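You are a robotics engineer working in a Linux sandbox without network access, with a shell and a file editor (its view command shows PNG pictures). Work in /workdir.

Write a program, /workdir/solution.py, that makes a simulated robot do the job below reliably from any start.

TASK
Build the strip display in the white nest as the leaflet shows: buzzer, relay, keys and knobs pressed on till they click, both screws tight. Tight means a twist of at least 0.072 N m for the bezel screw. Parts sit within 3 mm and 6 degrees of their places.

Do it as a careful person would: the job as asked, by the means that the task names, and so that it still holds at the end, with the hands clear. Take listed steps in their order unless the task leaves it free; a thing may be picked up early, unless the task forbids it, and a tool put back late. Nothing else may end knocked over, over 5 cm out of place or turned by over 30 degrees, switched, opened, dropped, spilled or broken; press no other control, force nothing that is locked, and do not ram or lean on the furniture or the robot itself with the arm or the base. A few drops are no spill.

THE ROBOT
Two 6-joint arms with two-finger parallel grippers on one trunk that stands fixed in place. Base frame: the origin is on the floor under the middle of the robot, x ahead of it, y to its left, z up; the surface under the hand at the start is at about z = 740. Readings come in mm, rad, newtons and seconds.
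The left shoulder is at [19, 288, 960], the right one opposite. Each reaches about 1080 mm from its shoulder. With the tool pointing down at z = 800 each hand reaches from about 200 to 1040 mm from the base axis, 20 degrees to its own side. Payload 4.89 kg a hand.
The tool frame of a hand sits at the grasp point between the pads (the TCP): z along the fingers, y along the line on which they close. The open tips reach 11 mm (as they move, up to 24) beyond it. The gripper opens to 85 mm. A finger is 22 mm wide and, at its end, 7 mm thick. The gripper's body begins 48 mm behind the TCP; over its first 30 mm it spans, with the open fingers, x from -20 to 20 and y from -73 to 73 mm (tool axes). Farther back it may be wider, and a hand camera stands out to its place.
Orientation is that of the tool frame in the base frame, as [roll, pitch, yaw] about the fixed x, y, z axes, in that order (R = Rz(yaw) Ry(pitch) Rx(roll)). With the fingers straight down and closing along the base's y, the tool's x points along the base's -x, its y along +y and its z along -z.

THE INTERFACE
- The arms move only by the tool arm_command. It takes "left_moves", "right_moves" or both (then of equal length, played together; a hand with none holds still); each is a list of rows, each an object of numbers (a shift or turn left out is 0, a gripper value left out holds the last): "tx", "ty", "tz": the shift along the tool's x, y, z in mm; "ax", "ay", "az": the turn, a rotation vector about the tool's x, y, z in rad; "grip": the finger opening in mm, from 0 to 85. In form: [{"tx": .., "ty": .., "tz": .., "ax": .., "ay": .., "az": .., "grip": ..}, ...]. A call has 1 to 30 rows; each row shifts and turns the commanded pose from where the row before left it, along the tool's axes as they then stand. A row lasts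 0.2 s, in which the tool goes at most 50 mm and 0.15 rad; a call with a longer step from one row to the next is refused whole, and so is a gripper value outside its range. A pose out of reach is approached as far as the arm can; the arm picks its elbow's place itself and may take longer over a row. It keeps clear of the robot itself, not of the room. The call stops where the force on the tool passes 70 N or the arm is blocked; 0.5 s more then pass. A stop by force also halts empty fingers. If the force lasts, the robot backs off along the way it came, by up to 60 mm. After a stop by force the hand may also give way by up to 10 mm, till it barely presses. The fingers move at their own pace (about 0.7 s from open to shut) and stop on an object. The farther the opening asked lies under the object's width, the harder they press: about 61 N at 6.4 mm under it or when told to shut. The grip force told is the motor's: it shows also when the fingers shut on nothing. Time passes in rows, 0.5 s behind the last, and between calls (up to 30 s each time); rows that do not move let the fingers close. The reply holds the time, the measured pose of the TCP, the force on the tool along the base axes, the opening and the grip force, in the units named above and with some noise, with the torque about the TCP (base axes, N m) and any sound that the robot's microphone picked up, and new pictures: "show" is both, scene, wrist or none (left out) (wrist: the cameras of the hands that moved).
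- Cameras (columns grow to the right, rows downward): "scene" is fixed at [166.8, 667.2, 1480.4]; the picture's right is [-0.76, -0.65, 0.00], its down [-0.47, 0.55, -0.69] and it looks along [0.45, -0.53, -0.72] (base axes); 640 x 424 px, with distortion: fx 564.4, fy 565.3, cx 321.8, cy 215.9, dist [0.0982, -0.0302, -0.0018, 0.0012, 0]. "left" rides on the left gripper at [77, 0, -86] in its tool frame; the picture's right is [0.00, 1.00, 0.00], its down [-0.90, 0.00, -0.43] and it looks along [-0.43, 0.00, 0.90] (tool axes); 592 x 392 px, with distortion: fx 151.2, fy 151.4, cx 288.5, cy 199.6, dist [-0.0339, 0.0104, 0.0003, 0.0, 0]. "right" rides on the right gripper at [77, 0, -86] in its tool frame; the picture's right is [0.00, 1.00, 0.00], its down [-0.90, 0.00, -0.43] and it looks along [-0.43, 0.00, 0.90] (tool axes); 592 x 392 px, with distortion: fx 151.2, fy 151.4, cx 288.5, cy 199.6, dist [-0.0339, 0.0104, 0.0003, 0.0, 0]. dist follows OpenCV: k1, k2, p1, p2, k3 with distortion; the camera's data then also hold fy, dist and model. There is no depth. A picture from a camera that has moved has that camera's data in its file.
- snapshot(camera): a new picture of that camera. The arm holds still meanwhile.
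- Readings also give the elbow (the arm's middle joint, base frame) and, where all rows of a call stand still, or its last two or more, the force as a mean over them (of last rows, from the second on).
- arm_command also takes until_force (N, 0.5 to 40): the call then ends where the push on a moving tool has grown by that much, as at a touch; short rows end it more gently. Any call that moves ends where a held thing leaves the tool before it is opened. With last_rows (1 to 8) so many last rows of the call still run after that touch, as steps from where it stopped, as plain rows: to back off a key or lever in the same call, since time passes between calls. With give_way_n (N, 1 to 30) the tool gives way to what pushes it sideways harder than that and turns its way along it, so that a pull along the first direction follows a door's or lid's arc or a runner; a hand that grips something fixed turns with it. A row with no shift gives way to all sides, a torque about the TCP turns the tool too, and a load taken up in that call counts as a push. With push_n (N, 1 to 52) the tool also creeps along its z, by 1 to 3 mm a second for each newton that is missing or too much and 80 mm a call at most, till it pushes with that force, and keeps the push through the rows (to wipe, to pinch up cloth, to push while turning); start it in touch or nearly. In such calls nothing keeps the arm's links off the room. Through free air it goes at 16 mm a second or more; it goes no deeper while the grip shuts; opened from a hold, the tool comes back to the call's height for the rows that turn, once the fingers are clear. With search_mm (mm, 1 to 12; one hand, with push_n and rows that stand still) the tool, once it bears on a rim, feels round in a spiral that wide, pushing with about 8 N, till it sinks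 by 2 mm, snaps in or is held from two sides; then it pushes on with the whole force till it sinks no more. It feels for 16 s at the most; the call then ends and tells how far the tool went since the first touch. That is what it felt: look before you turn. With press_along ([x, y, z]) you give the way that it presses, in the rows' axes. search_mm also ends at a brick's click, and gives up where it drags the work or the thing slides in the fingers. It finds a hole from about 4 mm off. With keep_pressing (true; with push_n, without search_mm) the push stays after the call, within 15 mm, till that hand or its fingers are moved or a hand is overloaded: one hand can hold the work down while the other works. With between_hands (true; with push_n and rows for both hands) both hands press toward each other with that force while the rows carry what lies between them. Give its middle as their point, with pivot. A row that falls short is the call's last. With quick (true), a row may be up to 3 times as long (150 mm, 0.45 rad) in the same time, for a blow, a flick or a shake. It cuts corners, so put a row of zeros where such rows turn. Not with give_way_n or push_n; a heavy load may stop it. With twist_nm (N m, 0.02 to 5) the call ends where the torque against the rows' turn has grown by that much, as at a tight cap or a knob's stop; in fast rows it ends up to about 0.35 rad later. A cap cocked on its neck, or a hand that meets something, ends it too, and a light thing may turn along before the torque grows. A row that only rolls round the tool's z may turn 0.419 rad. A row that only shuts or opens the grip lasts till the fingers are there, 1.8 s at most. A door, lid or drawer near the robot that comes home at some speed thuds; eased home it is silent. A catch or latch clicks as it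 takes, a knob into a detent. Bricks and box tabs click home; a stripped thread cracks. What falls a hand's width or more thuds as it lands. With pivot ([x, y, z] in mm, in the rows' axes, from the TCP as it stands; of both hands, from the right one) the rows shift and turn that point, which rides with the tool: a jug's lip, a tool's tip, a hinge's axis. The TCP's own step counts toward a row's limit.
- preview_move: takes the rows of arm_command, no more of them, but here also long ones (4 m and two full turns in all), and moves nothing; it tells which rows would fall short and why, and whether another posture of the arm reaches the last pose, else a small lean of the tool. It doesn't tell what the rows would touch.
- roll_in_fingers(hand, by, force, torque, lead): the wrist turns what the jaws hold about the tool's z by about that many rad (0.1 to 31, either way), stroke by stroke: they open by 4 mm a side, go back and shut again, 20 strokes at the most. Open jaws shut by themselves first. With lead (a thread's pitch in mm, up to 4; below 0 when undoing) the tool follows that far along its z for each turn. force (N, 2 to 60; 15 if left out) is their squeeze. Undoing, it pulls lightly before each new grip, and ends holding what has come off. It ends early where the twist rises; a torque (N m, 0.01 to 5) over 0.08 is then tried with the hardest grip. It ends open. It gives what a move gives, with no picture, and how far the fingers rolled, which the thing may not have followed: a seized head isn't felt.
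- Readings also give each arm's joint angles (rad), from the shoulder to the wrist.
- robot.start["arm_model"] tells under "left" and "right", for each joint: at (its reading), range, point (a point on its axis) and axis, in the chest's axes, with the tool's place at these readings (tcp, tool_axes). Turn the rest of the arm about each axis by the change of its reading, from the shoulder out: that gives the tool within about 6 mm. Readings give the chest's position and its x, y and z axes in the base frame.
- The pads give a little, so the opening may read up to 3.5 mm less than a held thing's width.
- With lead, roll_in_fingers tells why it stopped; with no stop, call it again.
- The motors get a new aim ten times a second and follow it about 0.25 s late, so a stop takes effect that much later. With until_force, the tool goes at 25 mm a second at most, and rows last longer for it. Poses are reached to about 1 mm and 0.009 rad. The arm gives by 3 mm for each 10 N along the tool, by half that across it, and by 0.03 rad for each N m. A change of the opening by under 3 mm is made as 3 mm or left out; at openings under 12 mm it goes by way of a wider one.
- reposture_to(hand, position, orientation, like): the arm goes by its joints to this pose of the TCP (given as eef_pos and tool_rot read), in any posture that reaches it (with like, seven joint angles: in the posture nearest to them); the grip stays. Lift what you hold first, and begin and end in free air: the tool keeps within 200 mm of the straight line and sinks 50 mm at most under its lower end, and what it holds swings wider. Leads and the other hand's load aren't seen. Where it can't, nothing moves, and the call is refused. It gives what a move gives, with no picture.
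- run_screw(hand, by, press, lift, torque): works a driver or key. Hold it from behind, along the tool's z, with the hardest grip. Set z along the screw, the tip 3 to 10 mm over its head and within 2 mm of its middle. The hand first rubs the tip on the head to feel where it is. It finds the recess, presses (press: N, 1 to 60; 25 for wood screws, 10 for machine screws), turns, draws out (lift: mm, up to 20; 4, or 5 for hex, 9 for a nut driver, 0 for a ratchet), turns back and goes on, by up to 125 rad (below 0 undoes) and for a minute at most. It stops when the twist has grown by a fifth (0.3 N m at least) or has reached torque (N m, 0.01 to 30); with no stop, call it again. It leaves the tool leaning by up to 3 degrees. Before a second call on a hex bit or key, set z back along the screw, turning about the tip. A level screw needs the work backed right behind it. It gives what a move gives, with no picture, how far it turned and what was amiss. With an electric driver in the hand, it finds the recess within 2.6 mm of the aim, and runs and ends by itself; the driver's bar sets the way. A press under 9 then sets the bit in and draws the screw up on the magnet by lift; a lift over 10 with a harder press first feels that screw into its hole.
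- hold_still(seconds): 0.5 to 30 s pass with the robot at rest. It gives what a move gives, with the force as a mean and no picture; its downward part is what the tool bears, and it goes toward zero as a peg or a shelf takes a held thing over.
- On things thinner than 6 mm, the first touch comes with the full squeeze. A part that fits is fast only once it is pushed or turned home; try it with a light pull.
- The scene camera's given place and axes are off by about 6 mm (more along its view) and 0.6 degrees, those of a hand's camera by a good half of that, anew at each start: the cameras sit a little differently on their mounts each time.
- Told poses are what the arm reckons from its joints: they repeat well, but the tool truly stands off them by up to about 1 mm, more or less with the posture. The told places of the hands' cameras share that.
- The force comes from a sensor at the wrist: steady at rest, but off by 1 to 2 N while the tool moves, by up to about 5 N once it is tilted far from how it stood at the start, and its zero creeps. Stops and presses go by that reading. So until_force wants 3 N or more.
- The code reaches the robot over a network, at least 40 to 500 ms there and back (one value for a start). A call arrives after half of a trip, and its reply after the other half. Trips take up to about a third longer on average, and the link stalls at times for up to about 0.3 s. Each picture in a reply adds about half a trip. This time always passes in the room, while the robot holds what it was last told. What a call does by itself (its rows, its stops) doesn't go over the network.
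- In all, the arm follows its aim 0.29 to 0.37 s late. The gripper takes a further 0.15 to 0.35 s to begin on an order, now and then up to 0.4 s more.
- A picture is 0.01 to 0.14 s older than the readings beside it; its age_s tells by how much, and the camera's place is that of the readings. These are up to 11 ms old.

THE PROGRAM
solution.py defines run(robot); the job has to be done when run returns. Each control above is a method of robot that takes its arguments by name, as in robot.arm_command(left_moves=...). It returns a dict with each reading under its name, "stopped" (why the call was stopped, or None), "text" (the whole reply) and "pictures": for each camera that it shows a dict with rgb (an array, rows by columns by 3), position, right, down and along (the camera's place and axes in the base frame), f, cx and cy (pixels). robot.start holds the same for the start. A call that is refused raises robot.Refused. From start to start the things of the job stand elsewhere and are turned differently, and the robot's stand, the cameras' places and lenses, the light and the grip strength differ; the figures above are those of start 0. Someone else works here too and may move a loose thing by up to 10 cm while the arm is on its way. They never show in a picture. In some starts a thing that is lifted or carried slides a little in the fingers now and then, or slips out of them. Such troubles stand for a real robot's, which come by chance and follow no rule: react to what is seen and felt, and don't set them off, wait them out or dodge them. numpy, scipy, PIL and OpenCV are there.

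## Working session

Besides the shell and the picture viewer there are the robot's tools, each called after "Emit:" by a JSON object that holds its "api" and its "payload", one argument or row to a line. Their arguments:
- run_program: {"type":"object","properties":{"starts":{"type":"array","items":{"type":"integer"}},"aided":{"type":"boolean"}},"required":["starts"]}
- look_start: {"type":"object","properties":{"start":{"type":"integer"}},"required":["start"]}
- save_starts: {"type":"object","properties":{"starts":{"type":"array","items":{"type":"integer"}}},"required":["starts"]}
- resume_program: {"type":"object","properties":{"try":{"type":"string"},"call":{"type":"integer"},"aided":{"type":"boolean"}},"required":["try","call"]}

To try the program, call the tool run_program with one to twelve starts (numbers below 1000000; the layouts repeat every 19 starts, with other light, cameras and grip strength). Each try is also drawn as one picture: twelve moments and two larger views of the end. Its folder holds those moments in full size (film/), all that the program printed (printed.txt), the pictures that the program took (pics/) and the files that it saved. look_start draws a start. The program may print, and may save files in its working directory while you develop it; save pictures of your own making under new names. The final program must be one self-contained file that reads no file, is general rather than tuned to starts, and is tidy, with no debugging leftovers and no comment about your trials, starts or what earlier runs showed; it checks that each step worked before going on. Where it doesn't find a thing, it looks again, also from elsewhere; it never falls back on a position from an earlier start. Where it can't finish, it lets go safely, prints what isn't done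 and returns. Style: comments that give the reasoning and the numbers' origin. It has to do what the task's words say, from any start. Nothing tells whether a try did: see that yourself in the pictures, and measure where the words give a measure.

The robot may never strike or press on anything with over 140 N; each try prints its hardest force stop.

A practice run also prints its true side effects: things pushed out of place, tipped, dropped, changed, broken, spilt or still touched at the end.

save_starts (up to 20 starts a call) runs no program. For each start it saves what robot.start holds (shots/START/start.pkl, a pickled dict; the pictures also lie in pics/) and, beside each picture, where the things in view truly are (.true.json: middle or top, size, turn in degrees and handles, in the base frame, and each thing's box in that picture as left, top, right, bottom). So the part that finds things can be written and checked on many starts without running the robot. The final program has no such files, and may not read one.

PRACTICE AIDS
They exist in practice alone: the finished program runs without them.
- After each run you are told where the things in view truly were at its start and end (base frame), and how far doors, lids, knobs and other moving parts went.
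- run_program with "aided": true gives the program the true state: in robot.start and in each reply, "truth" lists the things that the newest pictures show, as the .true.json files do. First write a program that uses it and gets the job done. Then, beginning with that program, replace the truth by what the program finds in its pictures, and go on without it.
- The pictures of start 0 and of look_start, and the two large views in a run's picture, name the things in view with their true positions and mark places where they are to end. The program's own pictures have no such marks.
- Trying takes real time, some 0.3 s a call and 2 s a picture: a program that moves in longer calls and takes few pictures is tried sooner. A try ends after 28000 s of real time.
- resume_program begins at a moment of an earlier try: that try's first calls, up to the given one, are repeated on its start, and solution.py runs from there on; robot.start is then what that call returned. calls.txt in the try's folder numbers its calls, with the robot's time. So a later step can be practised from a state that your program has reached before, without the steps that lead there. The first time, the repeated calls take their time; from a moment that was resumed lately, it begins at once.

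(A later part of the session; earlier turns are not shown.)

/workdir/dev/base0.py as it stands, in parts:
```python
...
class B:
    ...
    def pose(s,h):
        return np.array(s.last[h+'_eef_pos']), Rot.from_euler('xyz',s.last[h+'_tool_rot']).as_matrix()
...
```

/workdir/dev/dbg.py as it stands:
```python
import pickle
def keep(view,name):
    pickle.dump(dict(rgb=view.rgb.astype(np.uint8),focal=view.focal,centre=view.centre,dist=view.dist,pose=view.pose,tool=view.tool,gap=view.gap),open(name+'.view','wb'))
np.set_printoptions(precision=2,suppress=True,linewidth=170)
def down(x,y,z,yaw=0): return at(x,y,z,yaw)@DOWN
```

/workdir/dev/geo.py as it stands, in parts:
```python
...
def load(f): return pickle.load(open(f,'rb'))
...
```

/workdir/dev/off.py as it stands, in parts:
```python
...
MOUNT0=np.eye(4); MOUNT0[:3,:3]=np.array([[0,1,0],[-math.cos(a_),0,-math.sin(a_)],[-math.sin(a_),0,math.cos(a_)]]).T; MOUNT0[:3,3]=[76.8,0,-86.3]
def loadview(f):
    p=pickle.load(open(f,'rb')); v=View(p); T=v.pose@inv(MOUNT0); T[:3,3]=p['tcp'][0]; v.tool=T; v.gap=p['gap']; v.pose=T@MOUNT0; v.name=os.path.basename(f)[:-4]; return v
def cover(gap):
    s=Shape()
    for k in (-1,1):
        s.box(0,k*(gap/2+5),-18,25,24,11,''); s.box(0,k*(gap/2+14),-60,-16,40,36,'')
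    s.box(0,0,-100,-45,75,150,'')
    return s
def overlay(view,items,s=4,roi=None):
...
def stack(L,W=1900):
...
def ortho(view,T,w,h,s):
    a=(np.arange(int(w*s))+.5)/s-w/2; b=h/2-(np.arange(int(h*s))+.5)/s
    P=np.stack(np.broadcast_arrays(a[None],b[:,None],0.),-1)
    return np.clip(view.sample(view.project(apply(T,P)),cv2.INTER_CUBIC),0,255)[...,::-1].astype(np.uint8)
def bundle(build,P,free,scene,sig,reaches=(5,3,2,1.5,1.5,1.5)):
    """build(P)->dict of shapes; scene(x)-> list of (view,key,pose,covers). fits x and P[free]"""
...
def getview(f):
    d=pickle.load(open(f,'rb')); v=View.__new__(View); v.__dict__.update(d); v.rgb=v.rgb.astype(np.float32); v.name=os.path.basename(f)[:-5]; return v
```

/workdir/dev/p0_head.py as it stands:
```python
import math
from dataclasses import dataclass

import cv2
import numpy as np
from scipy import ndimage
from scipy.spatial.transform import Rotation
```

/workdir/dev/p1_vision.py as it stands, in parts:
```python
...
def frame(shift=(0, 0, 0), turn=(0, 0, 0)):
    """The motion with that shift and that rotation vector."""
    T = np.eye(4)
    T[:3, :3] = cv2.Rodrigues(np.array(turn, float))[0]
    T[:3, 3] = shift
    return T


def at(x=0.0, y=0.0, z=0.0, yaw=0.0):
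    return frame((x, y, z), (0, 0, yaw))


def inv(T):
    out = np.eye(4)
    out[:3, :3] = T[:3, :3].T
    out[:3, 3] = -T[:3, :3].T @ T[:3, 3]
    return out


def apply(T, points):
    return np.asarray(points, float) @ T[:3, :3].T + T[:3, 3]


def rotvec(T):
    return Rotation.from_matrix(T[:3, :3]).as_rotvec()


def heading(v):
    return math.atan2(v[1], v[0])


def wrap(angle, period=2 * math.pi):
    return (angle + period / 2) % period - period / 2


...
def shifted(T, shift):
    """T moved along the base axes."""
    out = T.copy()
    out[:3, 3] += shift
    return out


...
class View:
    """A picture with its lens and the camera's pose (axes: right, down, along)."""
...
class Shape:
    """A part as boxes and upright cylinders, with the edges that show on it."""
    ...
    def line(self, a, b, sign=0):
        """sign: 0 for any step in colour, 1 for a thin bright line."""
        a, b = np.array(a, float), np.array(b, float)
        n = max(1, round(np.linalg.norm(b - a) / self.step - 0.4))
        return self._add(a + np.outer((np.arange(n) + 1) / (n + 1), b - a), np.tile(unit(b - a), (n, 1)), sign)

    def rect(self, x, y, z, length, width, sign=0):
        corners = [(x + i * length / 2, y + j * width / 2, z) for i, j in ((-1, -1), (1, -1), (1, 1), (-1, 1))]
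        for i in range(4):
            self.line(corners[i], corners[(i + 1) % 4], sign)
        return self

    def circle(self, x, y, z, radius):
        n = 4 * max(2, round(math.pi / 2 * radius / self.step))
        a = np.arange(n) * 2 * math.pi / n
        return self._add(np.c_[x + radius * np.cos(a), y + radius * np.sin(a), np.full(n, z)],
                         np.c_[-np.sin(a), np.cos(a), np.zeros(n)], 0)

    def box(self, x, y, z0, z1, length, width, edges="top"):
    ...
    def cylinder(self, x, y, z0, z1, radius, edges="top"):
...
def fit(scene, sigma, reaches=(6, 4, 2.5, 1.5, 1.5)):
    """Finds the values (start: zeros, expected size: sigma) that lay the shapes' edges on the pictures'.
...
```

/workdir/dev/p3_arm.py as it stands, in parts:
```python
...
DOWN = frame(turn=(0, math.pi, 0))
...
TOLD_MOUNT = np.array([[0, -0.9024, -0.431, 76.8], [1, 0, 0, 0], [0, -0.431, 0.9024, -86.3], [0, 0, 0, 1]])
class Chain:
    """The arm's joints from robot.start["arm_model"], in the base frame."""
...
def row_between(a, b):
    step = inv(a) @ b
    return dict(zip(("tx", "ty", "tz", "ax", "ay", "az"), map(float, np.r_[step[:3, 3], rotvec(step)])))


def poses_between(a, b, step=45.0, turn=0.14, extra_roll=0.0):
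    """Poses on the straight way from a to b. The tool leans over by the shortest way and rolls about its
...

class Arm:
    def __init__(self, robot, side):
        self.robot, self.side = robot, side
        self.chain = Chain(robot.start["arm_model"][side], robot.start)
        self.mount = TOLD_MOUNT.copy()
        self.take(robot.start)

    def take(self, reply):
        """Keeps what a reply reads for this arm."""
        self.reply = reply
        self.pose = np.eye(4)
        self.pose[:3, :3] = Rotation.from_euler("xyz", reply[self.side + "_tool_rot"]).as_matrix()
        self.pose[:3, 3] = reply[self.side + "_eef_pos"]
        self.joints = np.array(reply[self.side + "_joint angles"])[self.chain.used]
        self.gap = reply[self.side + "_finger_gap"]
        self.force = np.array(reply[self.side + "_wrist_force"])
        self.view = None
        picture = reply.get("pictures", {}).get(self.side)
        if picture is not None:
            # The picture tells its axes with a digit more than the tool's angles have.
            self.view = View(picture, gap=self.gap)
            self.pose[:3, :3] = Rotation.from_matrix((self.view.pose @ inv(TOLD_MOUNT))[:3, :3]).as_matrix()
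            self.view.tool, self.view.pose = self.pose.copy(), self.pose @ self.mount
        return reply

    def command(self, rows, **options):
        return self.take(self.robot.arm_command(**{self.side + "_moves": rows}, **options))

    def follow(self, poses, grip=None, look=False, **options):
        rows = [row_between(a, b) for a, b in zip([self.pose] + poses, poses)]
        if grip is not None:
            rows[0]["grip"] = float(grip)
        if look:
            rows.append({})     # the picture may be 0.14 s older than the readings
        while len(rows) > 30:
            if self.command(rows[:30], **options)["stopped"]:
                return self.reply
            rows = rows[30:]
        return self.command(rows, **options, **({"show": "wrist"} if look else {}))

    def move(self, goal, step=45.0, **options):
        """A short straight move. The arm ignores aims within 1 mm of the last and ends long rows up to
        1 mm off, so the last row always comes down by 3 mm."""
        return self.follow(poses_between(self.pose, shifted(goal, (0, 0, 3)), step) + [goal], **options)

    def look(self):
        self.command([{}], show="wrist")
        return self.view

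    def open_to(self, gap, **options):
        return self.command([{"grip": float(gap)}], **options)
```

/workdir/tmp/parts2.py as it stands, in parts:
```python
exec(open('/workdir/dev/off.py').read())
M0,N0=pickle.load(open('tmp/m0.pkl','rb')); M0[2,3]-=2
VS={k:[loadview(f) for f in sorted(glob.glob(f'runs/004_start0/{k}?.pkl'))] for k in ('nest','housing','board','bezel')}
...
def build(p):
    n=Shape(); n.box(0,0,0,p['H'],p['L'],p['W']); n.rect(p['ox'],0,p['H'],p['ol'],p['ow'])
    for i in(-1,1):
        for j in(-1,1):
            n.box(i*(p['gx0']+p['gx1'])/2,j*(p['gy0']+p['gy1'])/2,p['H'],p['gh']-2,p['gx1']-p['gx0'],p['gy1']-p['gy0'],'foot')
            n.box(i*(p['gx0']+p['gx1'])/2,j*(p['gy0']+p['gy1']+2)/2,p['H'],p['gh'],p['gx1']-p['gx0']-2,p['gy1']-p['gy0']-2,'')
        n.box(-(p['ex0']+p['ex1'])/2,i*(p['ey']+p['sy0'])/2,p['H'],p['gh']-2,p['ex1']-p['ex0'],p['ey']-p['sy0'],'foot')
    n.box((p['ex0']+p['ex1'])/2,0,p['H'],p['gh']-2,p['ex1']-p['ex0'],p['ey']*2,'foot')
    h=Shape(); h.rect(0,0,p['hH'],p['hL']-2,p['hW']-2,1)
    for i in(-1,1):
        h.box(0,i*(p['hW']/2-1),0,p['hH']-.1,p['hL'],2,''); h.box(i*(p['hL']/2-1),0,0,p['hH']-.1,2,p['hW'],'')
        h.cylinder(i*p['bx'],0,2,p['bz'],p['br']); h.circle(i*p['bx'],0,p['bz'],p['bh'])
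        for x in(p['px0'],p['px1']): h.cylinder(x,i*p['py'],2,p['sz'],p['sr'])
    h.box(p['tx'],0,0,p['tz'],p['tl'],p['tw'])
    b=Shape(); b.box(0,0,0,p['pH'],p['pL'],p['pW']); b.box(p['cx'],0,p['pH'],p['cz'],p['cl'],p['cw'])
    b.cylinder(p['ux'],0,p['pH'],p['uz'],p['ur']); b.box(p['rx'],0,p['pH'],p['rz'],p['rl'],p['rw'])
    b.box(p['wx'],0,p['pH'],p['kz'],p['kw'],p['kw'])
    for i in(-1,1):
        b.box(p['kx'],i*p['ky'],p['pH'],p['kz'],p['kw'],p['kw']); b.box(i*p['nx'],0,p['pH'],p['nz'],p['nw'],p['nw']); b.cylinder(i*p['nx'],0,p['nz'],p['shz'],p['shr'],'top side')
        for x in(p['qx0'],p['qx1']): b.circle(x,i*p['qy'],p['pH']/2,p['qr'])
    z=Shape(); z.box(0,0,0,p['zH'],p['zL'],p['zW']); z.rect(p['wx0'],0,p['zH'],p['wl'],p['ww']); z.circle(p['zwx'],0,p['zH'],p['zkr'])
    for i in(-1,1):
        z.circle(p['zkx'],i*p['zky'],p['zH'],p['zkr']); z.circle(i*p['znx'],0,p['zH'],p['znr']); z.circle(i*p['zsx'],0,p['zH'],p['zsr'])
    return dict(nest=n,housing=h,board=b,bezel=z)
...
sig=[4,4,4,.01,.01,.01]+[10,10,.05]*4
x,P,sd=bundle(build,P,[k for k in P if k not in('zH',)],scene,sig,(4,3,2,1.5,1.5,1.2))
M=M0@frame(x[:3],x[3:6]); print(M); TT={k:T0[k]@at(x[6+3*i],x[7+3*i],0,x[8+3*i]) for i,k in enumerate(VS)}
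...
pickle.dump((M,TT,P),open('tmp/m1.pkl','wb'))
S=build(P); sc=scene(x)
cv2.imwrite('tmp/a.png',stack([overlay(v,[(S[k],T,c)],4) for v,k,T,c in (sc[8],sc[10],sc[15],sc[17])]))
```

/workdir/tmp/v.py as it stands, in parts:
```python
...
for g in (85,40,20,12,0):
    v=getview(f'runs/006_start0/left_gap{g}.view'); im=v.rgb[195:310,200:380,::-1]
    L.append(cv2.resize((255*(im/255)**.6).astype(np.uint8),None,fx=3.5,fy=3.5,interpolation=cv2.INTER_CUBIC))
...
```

Emit:
{"api": "run_program", "payload": {
  "starts": [0],
  "aided": true
}}

```text
start 0: the program ran to its end; ended at 62 s after 30 calls; force stops 0; side effects: none; picture: runs/008_start0/film.png
truly, at the start (base frame, mm): rear housing middle [690.0, 324.0, 755.0], turned -103.0 degrees; circuit board middle [594.0, 350.0, 757.0], turned 91.0 degrees; orange spacer middle [455.0, -40.0, 745.0], turned -80.0 degrees; orange spacer middle [429.0, -160.0, 745.0], turned 143.0 degrees; orange spacer middle [520.0, -121.0, 745.0], turned 100.0 degrees; orange spacer middle [447.0, 200.0, 745.0], turned 54.0 degrees; screen module middle [599.0, -215.0, 744.0], turned -151.0 degrees; front bezel middle [505.0, 305.0, 752.0], turned -90.0 degrees; round buzzer middle [718.0, 88.0, 745.0], turned -45.0 degrees; yellow relay middle [767.0, -131.0, 745.0], turned -20.0 degrees; red key cap middle [622.0, -288.0, 745.0], turned 157.0 degrees; blue key cap middle [422.0, 34.0, 745.0], turned 164.0 degrees; white key cap middle [550.0, -356.0, 745.0], turned -55.0 degrees; bezel screw middle [536.0, 59.0, 743.0], turned 120.0 degrees; bezel screw middle [403.0, -34.0, 743.0], turned -131.0 degrees; silver knob middle [472.0, 107.0, 747.0], turned -19.0 degrees
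truly, at the end (base frame, mm): rear housing middle [690.0, 324.0, 755.0], turned -103.0 degrees; circuit board middle [594.0, 350.0, 757.0], turned 91.0 degrees; orange spacer middle [455.0, -40.0, 745.0], turned -80.0 degrees; orange spacer middle [429.0, -160.0, 745.0], turned 143.0 degrees; orange spacer middle [520.0, -121.0, 745.0], turned 100.0 degrees; orange spacer middle [447.0, 200.0, 745.0], turned 54.0 degrees; screen module middle [599.0, -215.0, 744.0], turned -151.0 degrees; front bezel middle [505.0, 305.0, 752.0], turned -90.0 degrees; round buzzer middle [718.0, 88.0, 745.0], turned -45.0 degrees; yellow relay middle [767.0, -131.0, 745.0], turned -20.0 degrees; red key cap middle [622.0, -288.0, 745.0], turned 157.0 degrees; blue key cap middle [422.0, 34.0, 745.0], turned 164.0 degrees; white key cap middle [550.0, -356.0, 745.0], turned -55.0 degrees; bezel screw middle [536.0, 59.0, 743.0], turned 120.0 degrees; bezel screw middle [403.0, -34.0, 743.0], turned -131.0 degrees; silver knob middle [472.0, 107.0, 747.0], turned -19.0 degrees
A [-0.29 -0.53  0.3   0.5  -1.98 -3.7 ]
 l [-0.29 -0.53  0.5   0.93 -1.51 -2.89]
  0 [ 0.41  0.17  0.1   1.19 -1.55 -2.57]
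  1 [ 0.51  0.17 -0.1  -4.95  4.95  6.15]
  2 [-0.69  0.17  0.1   0.7  -1.41 -2.77]
 d [-0.49 -0.13  0.3   0.95 -1.3  -2.72]
A [-0.65 -0.35 -0.1   0.9  -1.83  3.48]
 l [-0.65 -0.15 -0.1   0.12 -2.05  4.49]
  0 [ 0.55 -0.45  0.3   0.13 -2.07  4.92]
  1 [ 0.05  0.35 -0.4  -5.72  4.64 -4.05]
  2 [ 0.05  0.15  0.    6.66  3.54 -4.02]
 d [ 0.25  0.45  0.5  -0.14 -1.83  4.76]
A [ 0.3  -0.17 -0.5  -3.3  -2.77 -2.98]
 l [ 0.2  -0.37 -0.3  -1.25 -1.98 -0.68]
  0 [-0.5   0.33  0.2  -1.63 -1.69 -0.96]
  1 [-0.   -0.57 -0.1   5.4   3.95 -0.88]
  2 [ 0.7  -0.17  0.2  -1.46 -2.01 -0.81]
 d [-1.    1.63  0.2  -1.36 -1.89 -0.69]
A [ 0.07 -0.64  0.9  -1.59 -0.05  0.66]
 l [ 0.17 -0.44  0.9  -2.1   0.91  0.25]
  0 [ 0.07 -0.54 -0.3  -1.67  0.87  0.25]
  1 [-0.43  0.26 -0.2  -1.82  1.01  0.11]
  2 [ 0.17 -0.64  0.4   5.8  -0.47 -0.44]
 d [ 0.27 -0.54 -0.7   5.4  -0.52 -0.32]
A [ 0.25  0.5  -0.9  -8.96 -0.2  -4.47]
 l [ 0.15  0.6  -0.6  -8.46  0.05 -3.24]
  0 [-0.45 -0.4   0.    4.15 -0.78  5.52]
  1 [ 0.35  0.2  -0.1   0.13  2.42 -0.85]
  2 [ 0.35  0.1   0.3   0.15  2.32 -0.76]
 d [ 0.15  0.1   0.7  -6.95 -3.34 -0.9 ]
```

```bash
cd /workdir; cat dev/p0_head.py dev/p1_vision.py dev/p3_arm.py dev/dbg.py > solution.py; cat >> solution.py <<'E'
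def run(robot):
    L,R=Arm(robot,'left'),Arm(robot,'right')
    a=L; G=down(560,100,850,0.0); a.move(G); a.look(); out=[]
    for name,row,n in (('tx',{'tx':.2},20),('ty',{'ty':.2},20),('-ty',{'ty':-.2},12),('tz',{'tz':.2},12),('az',{'az':.002},14),('ax',{'ax':.002},14),('-ax',{'ax':-.002},8),('ay',{'ay':.002},14)):
        for i in range(n):
            a.command([row,{},{}],show='wrist' if name[-2]=='a' else 'none')
            out.append((name,np.r_[a.pose[:3,3]-G[:3,3],1000*rotvec(a.pose@inv(G))],a.joints))
    pickle.dump(out,open('out.pkl','wb'))
E
```

```text
(no output)
```

Emit:
{"api": "run_program", "payload": {
  "starts": [0],
  "aided": true
}}

```text
start 0: the program ran to its end; ended at 188 s after 116 calls; force stops 0; side effects: none; picture: runs/009_start0/film.png
truly, at the start (base frame, mm): rear housing middle [690.0, 324.0, 755.0], turned -103.0 degrees; circuit board middle [594.0, 350.0, 757.0], turned 91.0 degrees; orange spacer middle [455.0, -40.0, 745.0], turned -80.0 degrees; orange spacer middle [429.0, -160.0, 745.0], turned 143.0 degrees; orange spacer middle [520.0, -121.0, 745.0], turned 100.0 degrees; orange spacer middle [447.0, 200.0, 745.0], turned 54.0 degrees; screen module middle [599.0, -215.0, 744.0], turned -151.0 degrees; front bezel middle [505.0, 305.0, 752.0], turned -90.0 degrees; round buzzer middle [718.0, 88.0, 745.0], turned -45.0 degrees; yellow relay middle [767.0, -131.0, 745.0], turned -20.0 degrees; red key cap middle [622.0, -288.0, 745.0], turned 157.0 degrees; blue key cap middle [422.0, 34.0, 745.0], turned 164.0 degrees; white key cap middle [550.0, -356.0, 745.0], turned -55.0 degrees; bezel screw middle [536.0, 59.0, 743.0], turned 120.0 degrees; bezel screw middle [403.0, -34.0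, 743.0], turned -131.0 degrees; silver knob middle [472.0, 107.0, 747.0], turned -19.0 degrees
truly, at the end (base frame, mm): rear housing middle [690.0, 324.0, 755.0], turned -103.0 degrees; circuit board middle [594.0, 350.0, 757.0], turned 91.0 degrees; orange spacer middle [455.0, -40.0, 745.0], turned -80.0 degrees; orange spacer middle [429.0, -160.0, 745.0], turned 143.0 degrees; orange spacer middle [520.0, -121.0, 745.0], turned 100.0 degrees; orange spacer middle [447.0, 200.0, 745.0], turned 54.0 degrees; screen module middle [599.0, -215.0, 744.0], turned -151.0 degrees; front bezel middle [505.0, 305.0, 752.0], turned -90.0 degrees; round buzzer middle [718.0, 88.0, 745.0], turned -45.0 degrees; yellow relay middle [767.0, -131.0, 745.0], turned -20.0 degrees; red key cap middle [622.0, -288.0, 745.0], turned 157.0 degrees; blue key cap middle [422.0, 34.0, 745.0], turned 164.0 degrees; white key cap middle [550.0, -356.0, 745.0], turned -55.0 degrees; bezel screw middle [536.0, 59.0, 743.0], turned 120.0 degrees; bezel screw middle [403.0, -34.0, 743.0], turned -131.0 degrees; silver knob middle [472.0, 107.0, 747.0], turned -19.0 degrees
```

```bash
cd /workdir; python3 -c "
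import pickle,numpy as np
np.set_printoptions(precision=1,suppress=True,linewidth=170)
o=pickle.load(open('runs/009_start0/out.pkl','rb')); j0=o[0][2]; last=None
for i,(n,e,j) in enumerate(o):
    if last is None or abs(e-last)[:3].max()>.25 or (n[-2]=='a' and abs(e-last)[3:].max()>1): print(i,n,e,((j-j0)*1000).round().astype(int))
    last=e
"
```

```text
0 tx [ 0.1 -0.2  0.   1.6  0.   1.6] [0 0 0 0 0 0]
3 tx [-0.7 -0.8 -0.1  1.6  0.   1.6] [ 2 -1  0  0  0  2]
5 tx [-1.4 -0.4 -0.2  1.6  0.   1.6] [ 2 -3  3  2  0  0]
10 tx [-2.3 -0.7  0.   1.6  0.   1.6] [ 2 -3  5  2  0  2]
13 tx [-3.   0.2  0.2  1.6  0.   1.6] [ 2 -5  7  4  0  2]
16 tx [-3.5 -0.6  0.1  1.6  0.   1.6] [ 4 -7  9  4  0  2]
21 ty [-4.3  0.4  0.1  1.6  0.   1.6] [ 2 -8 10  6  0  2]
25 ty [-3.6  0.8  0.   1.6  0.   1.6] [ 0 -7 10  4  0  0]
27 ty [-4.2  1.7  0.   1.6  0.   1.6] [ 0 -8 14  6  0 -2]
33 ty [-3.5  2.3  0.1  1.6  0.   1.6] [-2 -8 12  6  0 -2]
34 ty [-3.9  3.   0.3  1.6  0.   1.6] [ -3 -10  16   6   0  -4]
47 -ty [-3.4  2.2  0.   1.6  0.   1.6] [-2 -8 12  6  0 -2]
48 -ty [-4.1  1.5  0.1  1.6  0.   1.6] [ 0 -8 12  6  0  0]
56 tz [-4.2  1.5 -0.9  1.6  0.   1.6] [ 0 -7 14  7  0 -2]
61 tz [-4.1  1.7 -1.9  1.6  0.   1.6] [ 0 -7 14 11  0  0]
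65 az [-4.1  1.7 -1.8  1.1  0.4 -6.9] [  0  -7  14  11   0 -11]
69 az [ -4.1   1.7  -1.8   1.3   0.1 -15.3] [  0  -7  14  11   0 -18]
74 az [ -4.1   1.7  -1.8   0.9   0.2 -24.2] [  0  -7  14  11   0 -28]
81 ax [ -4.    1.8  -1.7 -11.5   1.1 -24.3] [ -5  -8  19  16 -11 -33]
87 ax [ -4.1   1.9  -1.7 -17.7  -4.6 -24. ] [ -7 -12  26  28 -16 -35]
88 ax [ -4.    1.9  -1.7 -23.7   2.1 -24.1] [-10 -10  24  21 -23 -39]
97 -ax [ -4.1   1.9  -1.6 -17.7  -5.2 -24.3] [ -7 -12  26  27 -16 -35]
98 -ax [ -4.    1.8  -1.6 -11.3   1.  -24.4] [ -5  -8  19  16 -11 -33]
104 ay [ -3.9   1.9  -1.6 -10.6  13.7 -24.3] [ -7  -5  10  -3 -14 -33]
110 ay [ -3.8   1.9  -1.6 -16.2  19.8 -24. ] [-10  -5   7  -8 -21 -37]
112 ay [ -4.4   1.3  -2.2  -9.7  25.4 -23.9] [ -7  -1   2 -19 -18 -33]
```

```bash
cd /workdir
cat > tmp/cal.py <<'E'
exec(open('/workdir/dev/off.py').read())
n=Shape(); n.box(0,0,0,12,299,95); n.rect(-128.5,0,12,12,22)
for i in(-1,1):
    for j in(-1,1): n.box(i*86.7,j*32.7,12,17,62.6,13.3,'')
    n.box(-129,i*18.2,12,17,13,13.8,'')
n.box(129,0,12,17,13,50,'')
TIP=lambda g: np.interp(g,[0,12,20,40,60,85.2],[23.6,24,23.7,22,18.2,10.5])
res={}
for side,z in (('left',739.35),('right',740.05)):
    V=[getview(f'runs/006_start0/{side}_nest{i}.view') for i in range(4)]
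    N0=at(635,0,z,-math.pi/2); 
    def scene(x):
        M=MOUNT0@frame(x[:3],x[3:6]); N=N0@at(x[6],x[7],0,x[8])
        return [(v,n,inv(v.tool@M)@N,[(cover(v.gap),inv(M))]) for v in V]
    f=fit(scene,[4,4,4,.01,.01,.01,10,10,.05],(10,7,4,2.5,1.5,1.5)); x=f.values; M=MOUNT0@frame(x[:3],x[3:6]); print(side,M[:3,3],x[3:6]*1000,x[6:8],x[8]*1000,f.share,f.spread[:3]); res[side]=M
    N=N0@at(x[6],x[7],0,x[8])
    for v in V:
        g=fit(lambda y:[(v,n,inv(v.tool@M)@N@at(*y),[(cover(v.gap),inv(M))])],[3,3,3,.02],(2,1.5,1.5)); print('   ',g.values*[1,1,1,1000])
    L=[]
    for g in (85,40,20,12):
        v=getview(f'runs/006_start0/{side}_gap{g}.view')
        def build(p):
            s=Shape(1.5)
            for k in(-1,1):
                yi=p['y']+k*(v.gap/2+p['i']); yo=p['y']+k*(v.gap/2+p['o']); z=TIP(v.gap)
                s.line((11+p['x'],yi+k,z),(11+p['x'],yo,z)); s.line((10+p['x'],yi,z),(-10+p['x'],yi,z)); s.line((11+p['x'],yo,z),(11+p['x'],yo,z-5)); 
            return {'f':s}
        x,P,sd=bundle(build,dict(x=0,y=0,i=0,o=7),['x','y','i','o'],lambda x:[(v,'f',inv(M),[])],[],(2,1.5,1.5))
pickle.dump(res,open('tmp/mounts0.pkl','wb'))
E
python3 tmp/cal.py | grep -v '^n '
```

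```text
left [ 77.3    3.1  -90.19] [ -3.8    2.79 -17.18] [-0.76  0.19] 9.983734651103179 1.0 [0.17 0.12 0.05]
    [ 0.04  0.   -0.04  0.06]
    [-0.    0.05  0.36 -0.38]
    [-0.36 -0.03 -0.12 -0.94]
    [-0.06 -0.02 -0.08  0.38]
x=-0.62(1.33) y=1.18(0.07) i=0.48(0.07) o=5.66(0.99)
x=-0.69(2.63) y=1.17(0.07) i=0.37(0.07) o=6.18(1.06)
x=2.24(0.57) y=1.12(0.08) i=0.26(0.08) o=4.80(0.55)
x=1.78(0.38) y=1.11(0.08) i=0.33(0.08) o=5.37(0.56)
right [ 78.59   0.42 -87.16] [ 3.64 -1.46 -7.85] [-0.33 -0.18] 4.193683787115173 1.0 [0.16 0.11 0.04]
    [-0.14  0.06 -0.    0.24]
    [ 0.27  0.06 -0.21 -1.62]
    [ 0.1  -0.01  0.04 -0.46]
    [ 0.22 -0.48  0.36  0.57]
x=1.48(0.54) y=0.58(0.07) i=0.30(0.07) o=6.05(0.67)
x=2.10(0.33) y=0.54(0.07) i=0.07(0.07) o=5.96(0.32)
x=1.56(0.49) y=0.55(0.08) i=0.06(0.08) o=6.83(0.29)
x=-2.21(0.17) y=0.48(0.07) i=0.39(0.08) o=7.00(0.16)
```

```bash
cd /workdir; cat > tmp/parts3.py <<'E'
exec(open('/workdir/dev/off.py').read())
src=open('tmp/parts2.py').read()
src=src.replace("M0[2,3]-=2","M0[2,3]-=1.2; N0[2,3]=739.35").replace(",740,",",739.35,").replace("not in('zH',)","not in('H',)").replace("p['pH']/2,p['qr']","p['pH'],p['qr']")
exec(src.split("S=build(P); sc")[0])
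for g in (85,40,20,12):
    v=getview(f'runs/006_start0/left_gap{g}.view')
    TIP=lambda g: np.interp(g,[0,12,20,40,60,85.2],[23.6,24,23.7,22,18.2,10.5])
    def build(p):
        s=Shape(1.2)
        for k in(-1,1):
            yi=p['y']+k*(v.gap/2+p['i']); yo=p['y']+k*(v.gap/2+p['o']); z=TIP(v.gap)+p['z']
            s.line((11,yi+k,z),(11,yo-k,z)); s.line((9,yi,z),(-9,yi,z)); s.line((11,yo,z-1),(11,yo,z-6)); 
        return {'f':s}
    x,Q,sd=bundle(build,dict(z=0,y=0,i=0,o=7),['z','y','i','o'],lambda x:[(v,'f',inv(M),[])],[],(3,2,1.5,1.5))
    if g==85: im=overlay(v,[(build(Q)['f'],inv(M),[])],8)
    if g==12: cv2.imwrite('tmp/a.png',stack([im,overlay(v,[(build(Q)['f'],inv(M),[])],8)]))
# right arm: screen + holder
MR=pickle.load(open('tmp/mounts0.pkl','rb'))['right']; L=[]
for f in ('screen0','screen1'):
    v=loadview(f'runs/005_start0/{f}.pkl'); v.pose=v.tool@MR; L.append(ortho(v,at(599,-215,747,math.radians(-151)),130,56,6))
cv2.imwrite('tmp/b.png',stack(L))
E
python3 tmp/parts3.py | grep -v '^n '
```

```text
L=299.05(0.11) W=95.13(0.04) ox=-128.57(0.09) ol=11.82(0.14) ow=22.20(0.17) gx0=55.38(0.05) gx1=118.00(3.00) gy0=26.06(0.03) gy1=39.51(0.09) gh=18.00(3.00) ex0=122.34(0.06) ex1=135.00(3.00) ey=25.09(0.15) sy0=11.28(0.10) hL=241.59(0.12) hW=50.17(0.05) hH=13.60(0.12) bx=111.96(0.06) bz=30.78(0.09) br=5.35(0.03) bh=2.09(0.04) tx=-127.55(0.14) tl=10.93(0.19) tw=17.95(0.16) tz=8.30(0.26) px0=-69.67(0.09) px1=32.05(0.08) py=15.07(0.05) sz=5.86(0.15) sr=4.97(0.04) pL=207.98(0.10) pW=42.73(0.03) pH=1.99(0.08) qx0=-70.03(0.09) qx1=31.93(0.08) qy=14.95(0.05) qr=2.35(0.04) cx=2.90(0.07) cl=22.22(0.12) cw=16.24(0.09) cz=12.15(0.12) ux=-52.15(0.14) ur=2.31(0.08) uz=7.53(0.23) rx=-27.49(0.12) rl=10.28(0.24) rw=6.09(0.19) rz=5.94(0.30) kx=50.14(0.09) ky=11.93(0.07) kw=8.64(0.08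) kz=5.43(0.15) wx=67.05(0.10) nx=92.19(0.06) nw=12.25(0.08) nz=8.14(0.12) shr=2.71(0.04) shz=33.95(0.14) zL=248.32(0.07) zW=57.78(0.03) zH=25.04(0.06) wx0=-18.89(0.05) wl=88.04(0.08) ww=33.66(0.05) zkx=49.93(0.06) zky=11.90(0.05) zkr=6.47(0.03) zwx=66.93(0.08) znx=91.81(0.06) znr=4.19(0.04) zsx=111.94(0.06) zsr=2.66(0.04)
[[  0.01  -0.9   -0.44  77.88]
 [  1.     0.01   0.     2.31]
 [  0.    -0.44   0.9  -90.4 ]
 [  0.     0.     0.     1.  ]]
nest [635.     0.73 739.35] -90.02307868625405
housing [688.97 318.2  739.35] -103.29228736257781
board [594.22 350.58 739.35] 90.89761133689947
bezel [504.88 305.46 739.35] -90.0044749311096
z=-4.47(0.21) y=-0.00(0.06) i=-1.31(0.11) o=6.50(0.13)
z=-4.57(0.23) y=-0.02(0.06) i=-0.42(0.08) o=6.57(0.12)
z=-4.53(0.27) y=-0.03(0.06) i=-0.16(0.07) o=6.37(0.12)
z=-4.77(0.27) y=-0.01(0.06) i=0.17(0.07) o=6.54(0.13)
```

View /workdir/tmp/a.png

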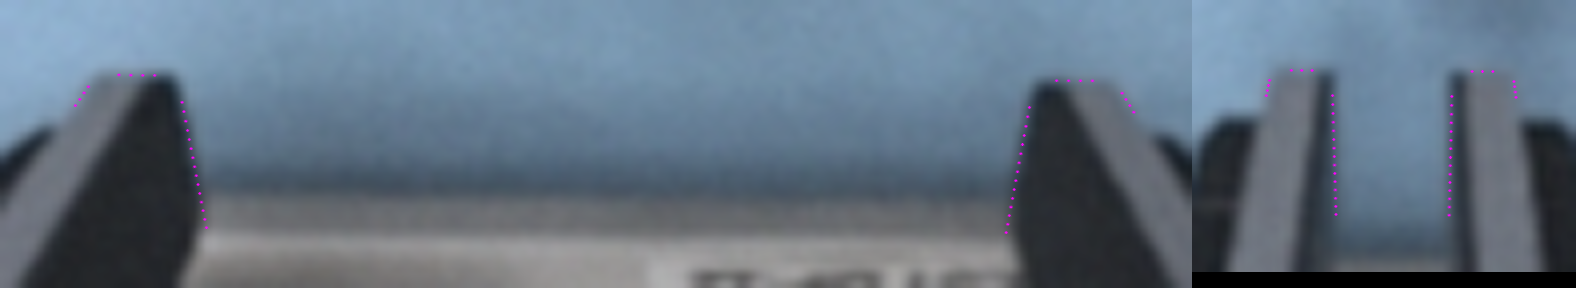

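View /workdir/tmp/b.png

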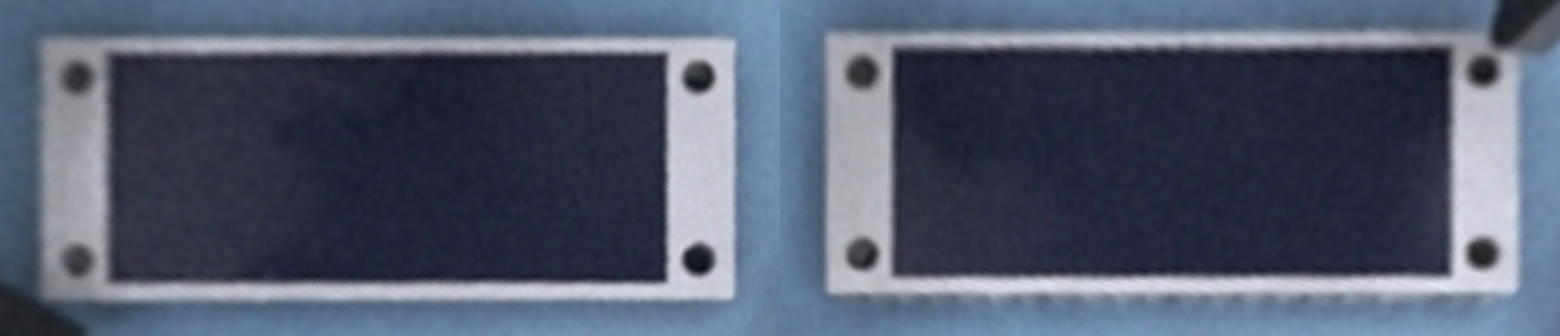

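```bash
cd /workdir
cat > dev/p2_parts.py <<'E'
# ----------------------------------------------------------------------------------------------
# The parts. Sizes are measured on the parts themselves. Each has its origin under its middle, z up and
# x along the strip, away from the orange tab.
# ----------------------------------------------------------------------------------------------

TABLE = 740.0
NEST_TOP = 12.0
PINS = [(-70.0, -15.0), (-70.0, 15.0), (32.0, -15.0), (32.0, 15.0)]
SWITCHES = {"white key": (67.0, 0.0), "red key": (50.0, 12.0), "blue key": (50.0, -12.0)}
BUZZER_PEG, RELAY_PEG, SCREEN_X = -52.0, -27.5, -19.0
SHAFT_X, SCREW_X = 92.0, 112.0


def nest_shape():
    s = Shape().box(0, 0, 0, NEST_TOP, 299, 95).rect(-128.5, 0, NEST_TOP, 12, 22)
    for j in (-1, 1):
        for i in (-1, 1):
            s.box(i * 86.7, j * 32.7, NEST_TOP, 17, 62.6, 13.3, "")
        s.box(-129, j * 18.2, NEST_TOP, 17, 13, 13.8, "")
    return s.box(129, 0, NEST_TOP, 17, 13, 50, "")


def housing_shape():
    s = Shape(2.0).rect(0, 0, 13.6, 239.6, 48.2, sign=1).box(-127.5, 0, 0, 8.3, 11, 18)
    s.box(0, 0, 0, 2, 241, 50, "")
    for i in (-1, 1):
        s.box(0, i * 24.1, 0, 13.5, 241.6, 2, "").box(i * 119.8, 0, 0, 13.5, 2, 50.2, "")
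        s.cylinder(i * SCREW_X, 0, 2, 30.8, 5.35).circle(i * SCREW_X, 0, 30.8, 2.1)
    for x, y in PINS:
        s.cylinder(x, y, 2, 28, 2, "")
    return s


def board_shape():
    s = Shape(2.0).box(0, 0, 0, 2, 208, 42.7).box(2.9, 0, 2, 12.1, 22.2, 16.2)
    s.cylinder(BUZZER_PEG, 0, 2, 7.5, 2.3).box(RELAY_PEG, 0, 2, 6, 10.3, 6.1)
    for x, y in SWITCHES.values():
        s.box(x, y, 2, 5.4, 8.6, 8.6)
    for i in (-1, 1):
        s.box(i * SHAFT_X, 0, 2, 8.1, 12.2, 12.2).cylinder(i * SHAFT_X, 0, 8.1, 34, 2.8, "")
    for x, y in PINS:
        s.circle(x, y, 2, 2.35)
    return s


def screen_shape():
    s = Shape(2.0).box(0, 0, 0, 7.5, 114, 43).rect(0, 0, 8, 92, 37.6)
    for x, y in PINS:
        s.circle(x - SCREEN_X, y, 7.5, 2.5)
    return s


def bezel_shape():
    s = Shape(2.0).box(0, 0, 0, 25, 248.3, 57.8).rect(SCREEN_X, 0, 25, 88, 33.7)
    for x, y in SWITCHES.values():
        s.circle(x, y, 25, 6.5)
    for i in (-1, 1):
        s.circle(i * SHAFT_X, 0, 25, 4.2).circle(i * SCREW_X, 0, 25, 2.66)
    return s


def round_shape(radius, height, edges="top foot side"):
    return Shape(1.0).cylinder(0, 0, 0, height, radius, edges)


SHAPES = {
    "nest": nest_shape(), "housing": housing_shape(), "board": board_shape(), "screen": screen_shape(),
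    "bezel": bezel_shape(),
    "buzzer": round_shape(7, 10), "spacer": round_shape(6, 11).circle(0, 0, 11, 2.5),
    "knob": round_shape(11, 15, "top"), "key": round_shape(5.5, 24),
    "relay": Shape(1.0).box(0, 0, 0, 10, 17, 13, "top foot side"),
}


def tip_length(gap):
    """How far the finger tips reach beyond the TCP at that opening; they swing on an arc."""
    return float(np.interp(gap, (0, 12, 20, 40, 60, 85), (23.6, 24, 23.7, 22, 18.2, 10.5)))


def hand_shape(gap):
    """What the hand hides from its own camera, in the tool's axes."""
    tip, s = tip_length(gap), Shape()
    for j in (-1, 1):
        s.box(0, j * (gap / 2 + 3.5), tip - 45, tip, 18, 7, "").box(0, j * (gap / 2 + 9), tip - 50, tip - 7, 15, 12, "")
        s.box(0, j * (gap / 2 + 24), -75, tip - 36, 38, 46, "")
    return s.box(0, 0, -100, -48, 75, 150, "")


E
python3 - <<'E'
s=open('/workdir/dev/p3_arm.py').read()
i=s.index('class Arm:')
s=s[:i]+'''class Arm:
    def __init__(self, robot, side):
        self.robot, self.side = robot, side
        self.chain = Chain(robot.start["arm_model"][side], robot.start)
        self.mount = TOLD_MOUNT.copy()
        self.take(robot.start)
        self.aim = self.pose.copy()     # the commanded pose, from which the next row starts

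    def take(self, reply):
        """Keeps what a reply reads for this arm."""
        self.reply = reply
        self.pose = np.eye(4)
        self.pose[:3, :3] = Rotation.from_euler("xyz", reply[self.side + "_tool_rot"]).as_matrix()
        self.pose[:3, 3] = reply[self.side + "_eef_pos"]
        self.joints = np.array(reply[self.side + "_joint angles"])[self.chain.used]
        self.gap = reply[self.side + "_finger_gap"]
        self.force = np.array(reply[self.side + "_wrist_force"])
        self.view = None
        picture = reply.get("pictures", {}).get(self.side)
        if picture is not None:
            # The picture tells its axes with a digit more than the tool's angles have.
            self.view = View(picture, gap=self.gap)
            self.pose[:3, :3] = Rotation.from_matrix((self.view.pose @ inv(TOLD_MOUNT))[:3, :3]).as_matrix()
            self.view.tool, self.view.pose = self.pose.copy(), self.pose @ self.mount
        return reply

    def follow(self, poses, grip=None, look=False, **options):
        """Sends the tool through these poses, a row each."""
        poses = list(poses) + ([poses[-1]] if look else [])     # a picture is up to 0.14 s old: rest a row
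        while poses:
            now, poses = poses[:30], poses[30:]
            rows = [row_between(a, b) for a, b in zip([self.aim] + now, now)]
            if grip is not None:
                rows[0]["grip"], grip = float(grip), None
            show = {"show": "wrist"} if look and not poses else {}
            far = np.linalg.norm(now[-1][:3, 3] - self.aim[:3, 3]) > 15
            self.take(self.robot.arm_command(**{self.side + "_moves": rows}, **options, **show))
            self.aim = now[-1].copy()
            if self.reply["stopped"] or "push_n" in options:
                self.resume()
                break
            if far and not options:
                # The arm stands within a step of its aim, on either side: lean the book-keeping toward it.
                self.aim[:3, 3] += 0.25 * (self.pose[:3, 3] - self.aim[:3, 3])
                self.aim[:3, :3] = (frame(turn=0.25 * rotvec(self.pose @ inv(self.aim))) @ self.aim)[:3, :3]
        return self.reply

    def resume(self):
        """After the robot has chosen its own end pose, the next row starts from there."""
        if np.linalg.norm(rotvec(self.pose @ inv(self.aim))) > 0.012:
            self.aim = self.pose.copy()
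        self.aim[:3, 3] = self.pose[:3, 3]

    def move(self, goal, step=45.0, **options):
        return self.follow(poses_between(self.aim, goal, step), **options)

    def rise(self, height, step=45.0, **options):
        return self.move(shifted(self.aim, (0, 0, height)), step, **options)

    def rest(self, rows=1, **options):
        return self.follow([self.aim] * rows, **options)

    def look(self):
        self.rest(look=True)
        return self.view

    def open_to(self, gap, **options):
        return self.rest(grip=gap, **options)

'''
open('/workdir/dev/p3_arm.py','w').write(s)
E
cat >> dev/dbg.py <<'E'
def extra(r):
    L=r['text'].split('\n'); return ' | '.join(l for l in L if not l.startswith(('clock','left_','right_','chest','left joints','right joints')))[:260]
E
cat > dev/x1.py <<'E'
def covers(a,v): return [(hand_shape(v.gap),inv(a.mount))]
def calibrate(a,N0):
    V=[]
    for u,v,yaw,z in ((-80,0,0,65),(80,0,0,65),(40,0,-1.57,65),(0,30,0,130),(-40,0,1.57,65)):
        T=N0@at(u,v,z,yaw+math.pi/2)@DOWN@at(-60)
        a.move(T,look=True,grip=85); V.append(a.view)
    a.move(N0@at(0,0,60,math.pi/2)@DOWN,grip=0); a.move(N0@at(0,0,41,math.pi/2)@DOWN); a.rise(-12,.7,until_force=3)
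    N0=N0.copy(); N0[2,3]=a.pose[2,3]-tip_length(0)-NEST_TOP; a.rise(40)
    def scene(x):
        M=TOLD_MOUNT@frame(x[:3],x[3:6]); N=N0@at(x[6],x[7],0,x[8])
        return [(v,SHAPES['nest'],inv(v.tool@M)@N,[(hand_shape(v.gap),inv(M))]) for v in V]
    f=fit(scene,[4,4,4,.01,.01,.01,10,10,.05],(10,7,4,2.5,1.5,1.5)); x=f.values
    a.mount=TOLD_MOUNT@frame(x[:3],x[3:6]); a.nest=N0@at(x[6],x[7],0,x[8]); print('mount',a.mount[:3,3],a.nest[:3,3],f.share)
def refine(a,shape,T,sig=(3,3,.5,.05),cov=(),reaches=(5,3,2,1.5,1.5)):
    v=a.view; C=inv(v.pose)
    f=fit(lambda x:[(v,shape,C@T@at(*x),covers(a,v)+[(s,C@P) for s,P in cov])],sig,reaches)
    print('  refine',f.values*[1,1,1,1000],round(f.share,2),f.count); return T@at(*f.values)
def inhand(a,shape,H):
    v=a.view; C=inv(a.mount)
    f=fit(lambda x:[(v,shape,C@H@frame(x[:3],x[3:]),covers(a,v))],[1,1,1,.02,.02,.02],(3,2,1.5,1.5))
    print('  inhand',f.values*[1,1,1,1e3,1e3,1e3],round(f.share,2),f.count); return H@frame(f.values[:3],f.values[3:])
def travel(a,G,z=830,**k):
    P=[];c=a.aim
    for w in (shifted(c,(0,0,max(0,z-c[2,3]))),shifted(G,(0,0,max(0,z-G[2,3]))),G):
        P+=poses_between(c,w); c=w
    return a.follow(P,**k)
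def pick(a,name,T,grip_at,yaw,width,low,under=6.4):
    G=lambda T,z: at(*apply(T,grip_at)[:2],z,yaw(T))@DOWN
    travel(a,G(T,795)@at(-60),look=True,grip=width+12); keep(a.view,name+'_over')
    T=refine(a,SHAPES[name],T); tz=T[2,3]
    g=G(T,tz+low+tip_length(width)); a.move(shifted(g,(0,0,15))); a.move(g,3,until_force=5)
    r=a.open_to(max(0,width-under),look=True); keep(a.view,name+'_grip'); H=inv(a.pose)@T
    print(name,'gap',a.gap,r[a.side+'_gripper_force'],a.force,H[:3,3]); H[1,3]-=apply(H,grip_at)[1]
    a.rise(30,10); return H
def down_to(a,name,G,H,hover,depth=6):
    a.move(shifted(G@inv(H),(0,0,hover)),10); print('  err',(a.pose@H)[:2,3]-G[:2,3],1000*rotvec(a.pose@H@inv(G)))
    r=a.rise(-hover-depth,1,until_force=4); print('  touch',(inv(a.nest)@a.pose@H)[:3,3],a.force,extra(r)[:40])
def press(a,H,n,rows=5,**k):
    r=a.rest(rows,push_n=n,**k); print('  press',n,(inv(a.nest)@a.pose@H)[:3,3],a.force,extra(r))
def run(robot):
    L,R=Arm(robot,'left'),Arm(robot,'right')
    R.move(down(500,-450,1050)); a=L
    a.move(down(600,0,900)); calibrate(a,at(635,0,740,-math.pi/2)); N=a.nest; z=N[2,3]
    along=lambda T: wrap(heading(T[:3,0])+math.pi/2,math.pi)
    H=pick(a,'housing',at(689,318,z,math.radians(-103)),(0,0,0),along,50,2,4)
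    travel(a,N@at(0,0,40)@inv(H),look=True); keep(a.view,'housing_hover'); H=inhand(a,SHAPES['housing'],H)
    down_to(a,'housing',N@at(0,0,12),H,12); a.open_to(62); a.rise(50)
    a.move(N@at(0,0,60,math.pi/2)@DOWN@at(-60),look=True,grip=85); keep(a.view,'housing_in'); A=refine(a,SHAPES['housing'],N@at(0,0,12))
    H=pick(a,'board',at(594,350,z,math.radians(91)),(2.9,0,0),lambda T:heading(T[:3,0])-math.pi/2+0,16,3.5)
    # turn half round by way of +90
    travel(a,down(600,200,840,math.pi/2-.1)); travel(a,down(620,100,840,2.4))
    travel(a,A@at(0,0,40)@inv(H),look=True); keep(a.view,'board_hover'); H=inhand(a,SHAPES['board'],H); print(a.joints)
    down_to(a,'board',A@at(0,0,6),H,28,3); a.open_to(28); a.rise(50); travel(a,down(620,100,840,1.5))
    a.move(N@at(0,0,65,math.pi/2)@DOWN@at(-60),look=True,grip=85); keep(a.view,'board_in'); B=refine(a,SHAPES['board'],A@at(0,0,6),(2,2,3,.02))
    H=pick(a,'buzzer',at(718,88,z),(0,0,0),lambda T:0,14,2)
    travel(a,B@at(-52,0,22,math.pi/2)@inv(H),look=True); keep(a.view,'buzzer_hover'); inhand(a,SHAPES['buzzer'],H)
    down_to(a,'buzzer',B@at(-52,0,2,math.pi/2),H,10,3)
    for n in (10,20,30,40): press(a,H,n)
    a.open_to(26); a.rise(50)
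    a.move(N@at(0,0,65,math.pi/2)@DOWN@at(-60),look=True,grip=85); keep(a.view,'buzzer_in')
    a.move(down(500,-30,900),grip=0)
    for t in (0,.5,.785,.95,-.5,-.7):
        G=at(640,300,0,0)@frame(turn=(0,t,0))@DOWN; G[2,3]=z+(24*math.cos(t)+11*abs(math.sin(t)))+5
        travel(a,G,grip=12); a.rise(-14,.7,until_force=3); print('tilt',t,a.pose[2,3]-z,24*math.cos(t)+11*abs(math.sin(t)))
    a.rise(60)
E
cat dev/p0_head.py dev/p1_vision.py dev/p2_parts.py dev/p3_arm.py dev/dbg.py dev/x1.py > solution.py
```

```text
(no output)
```

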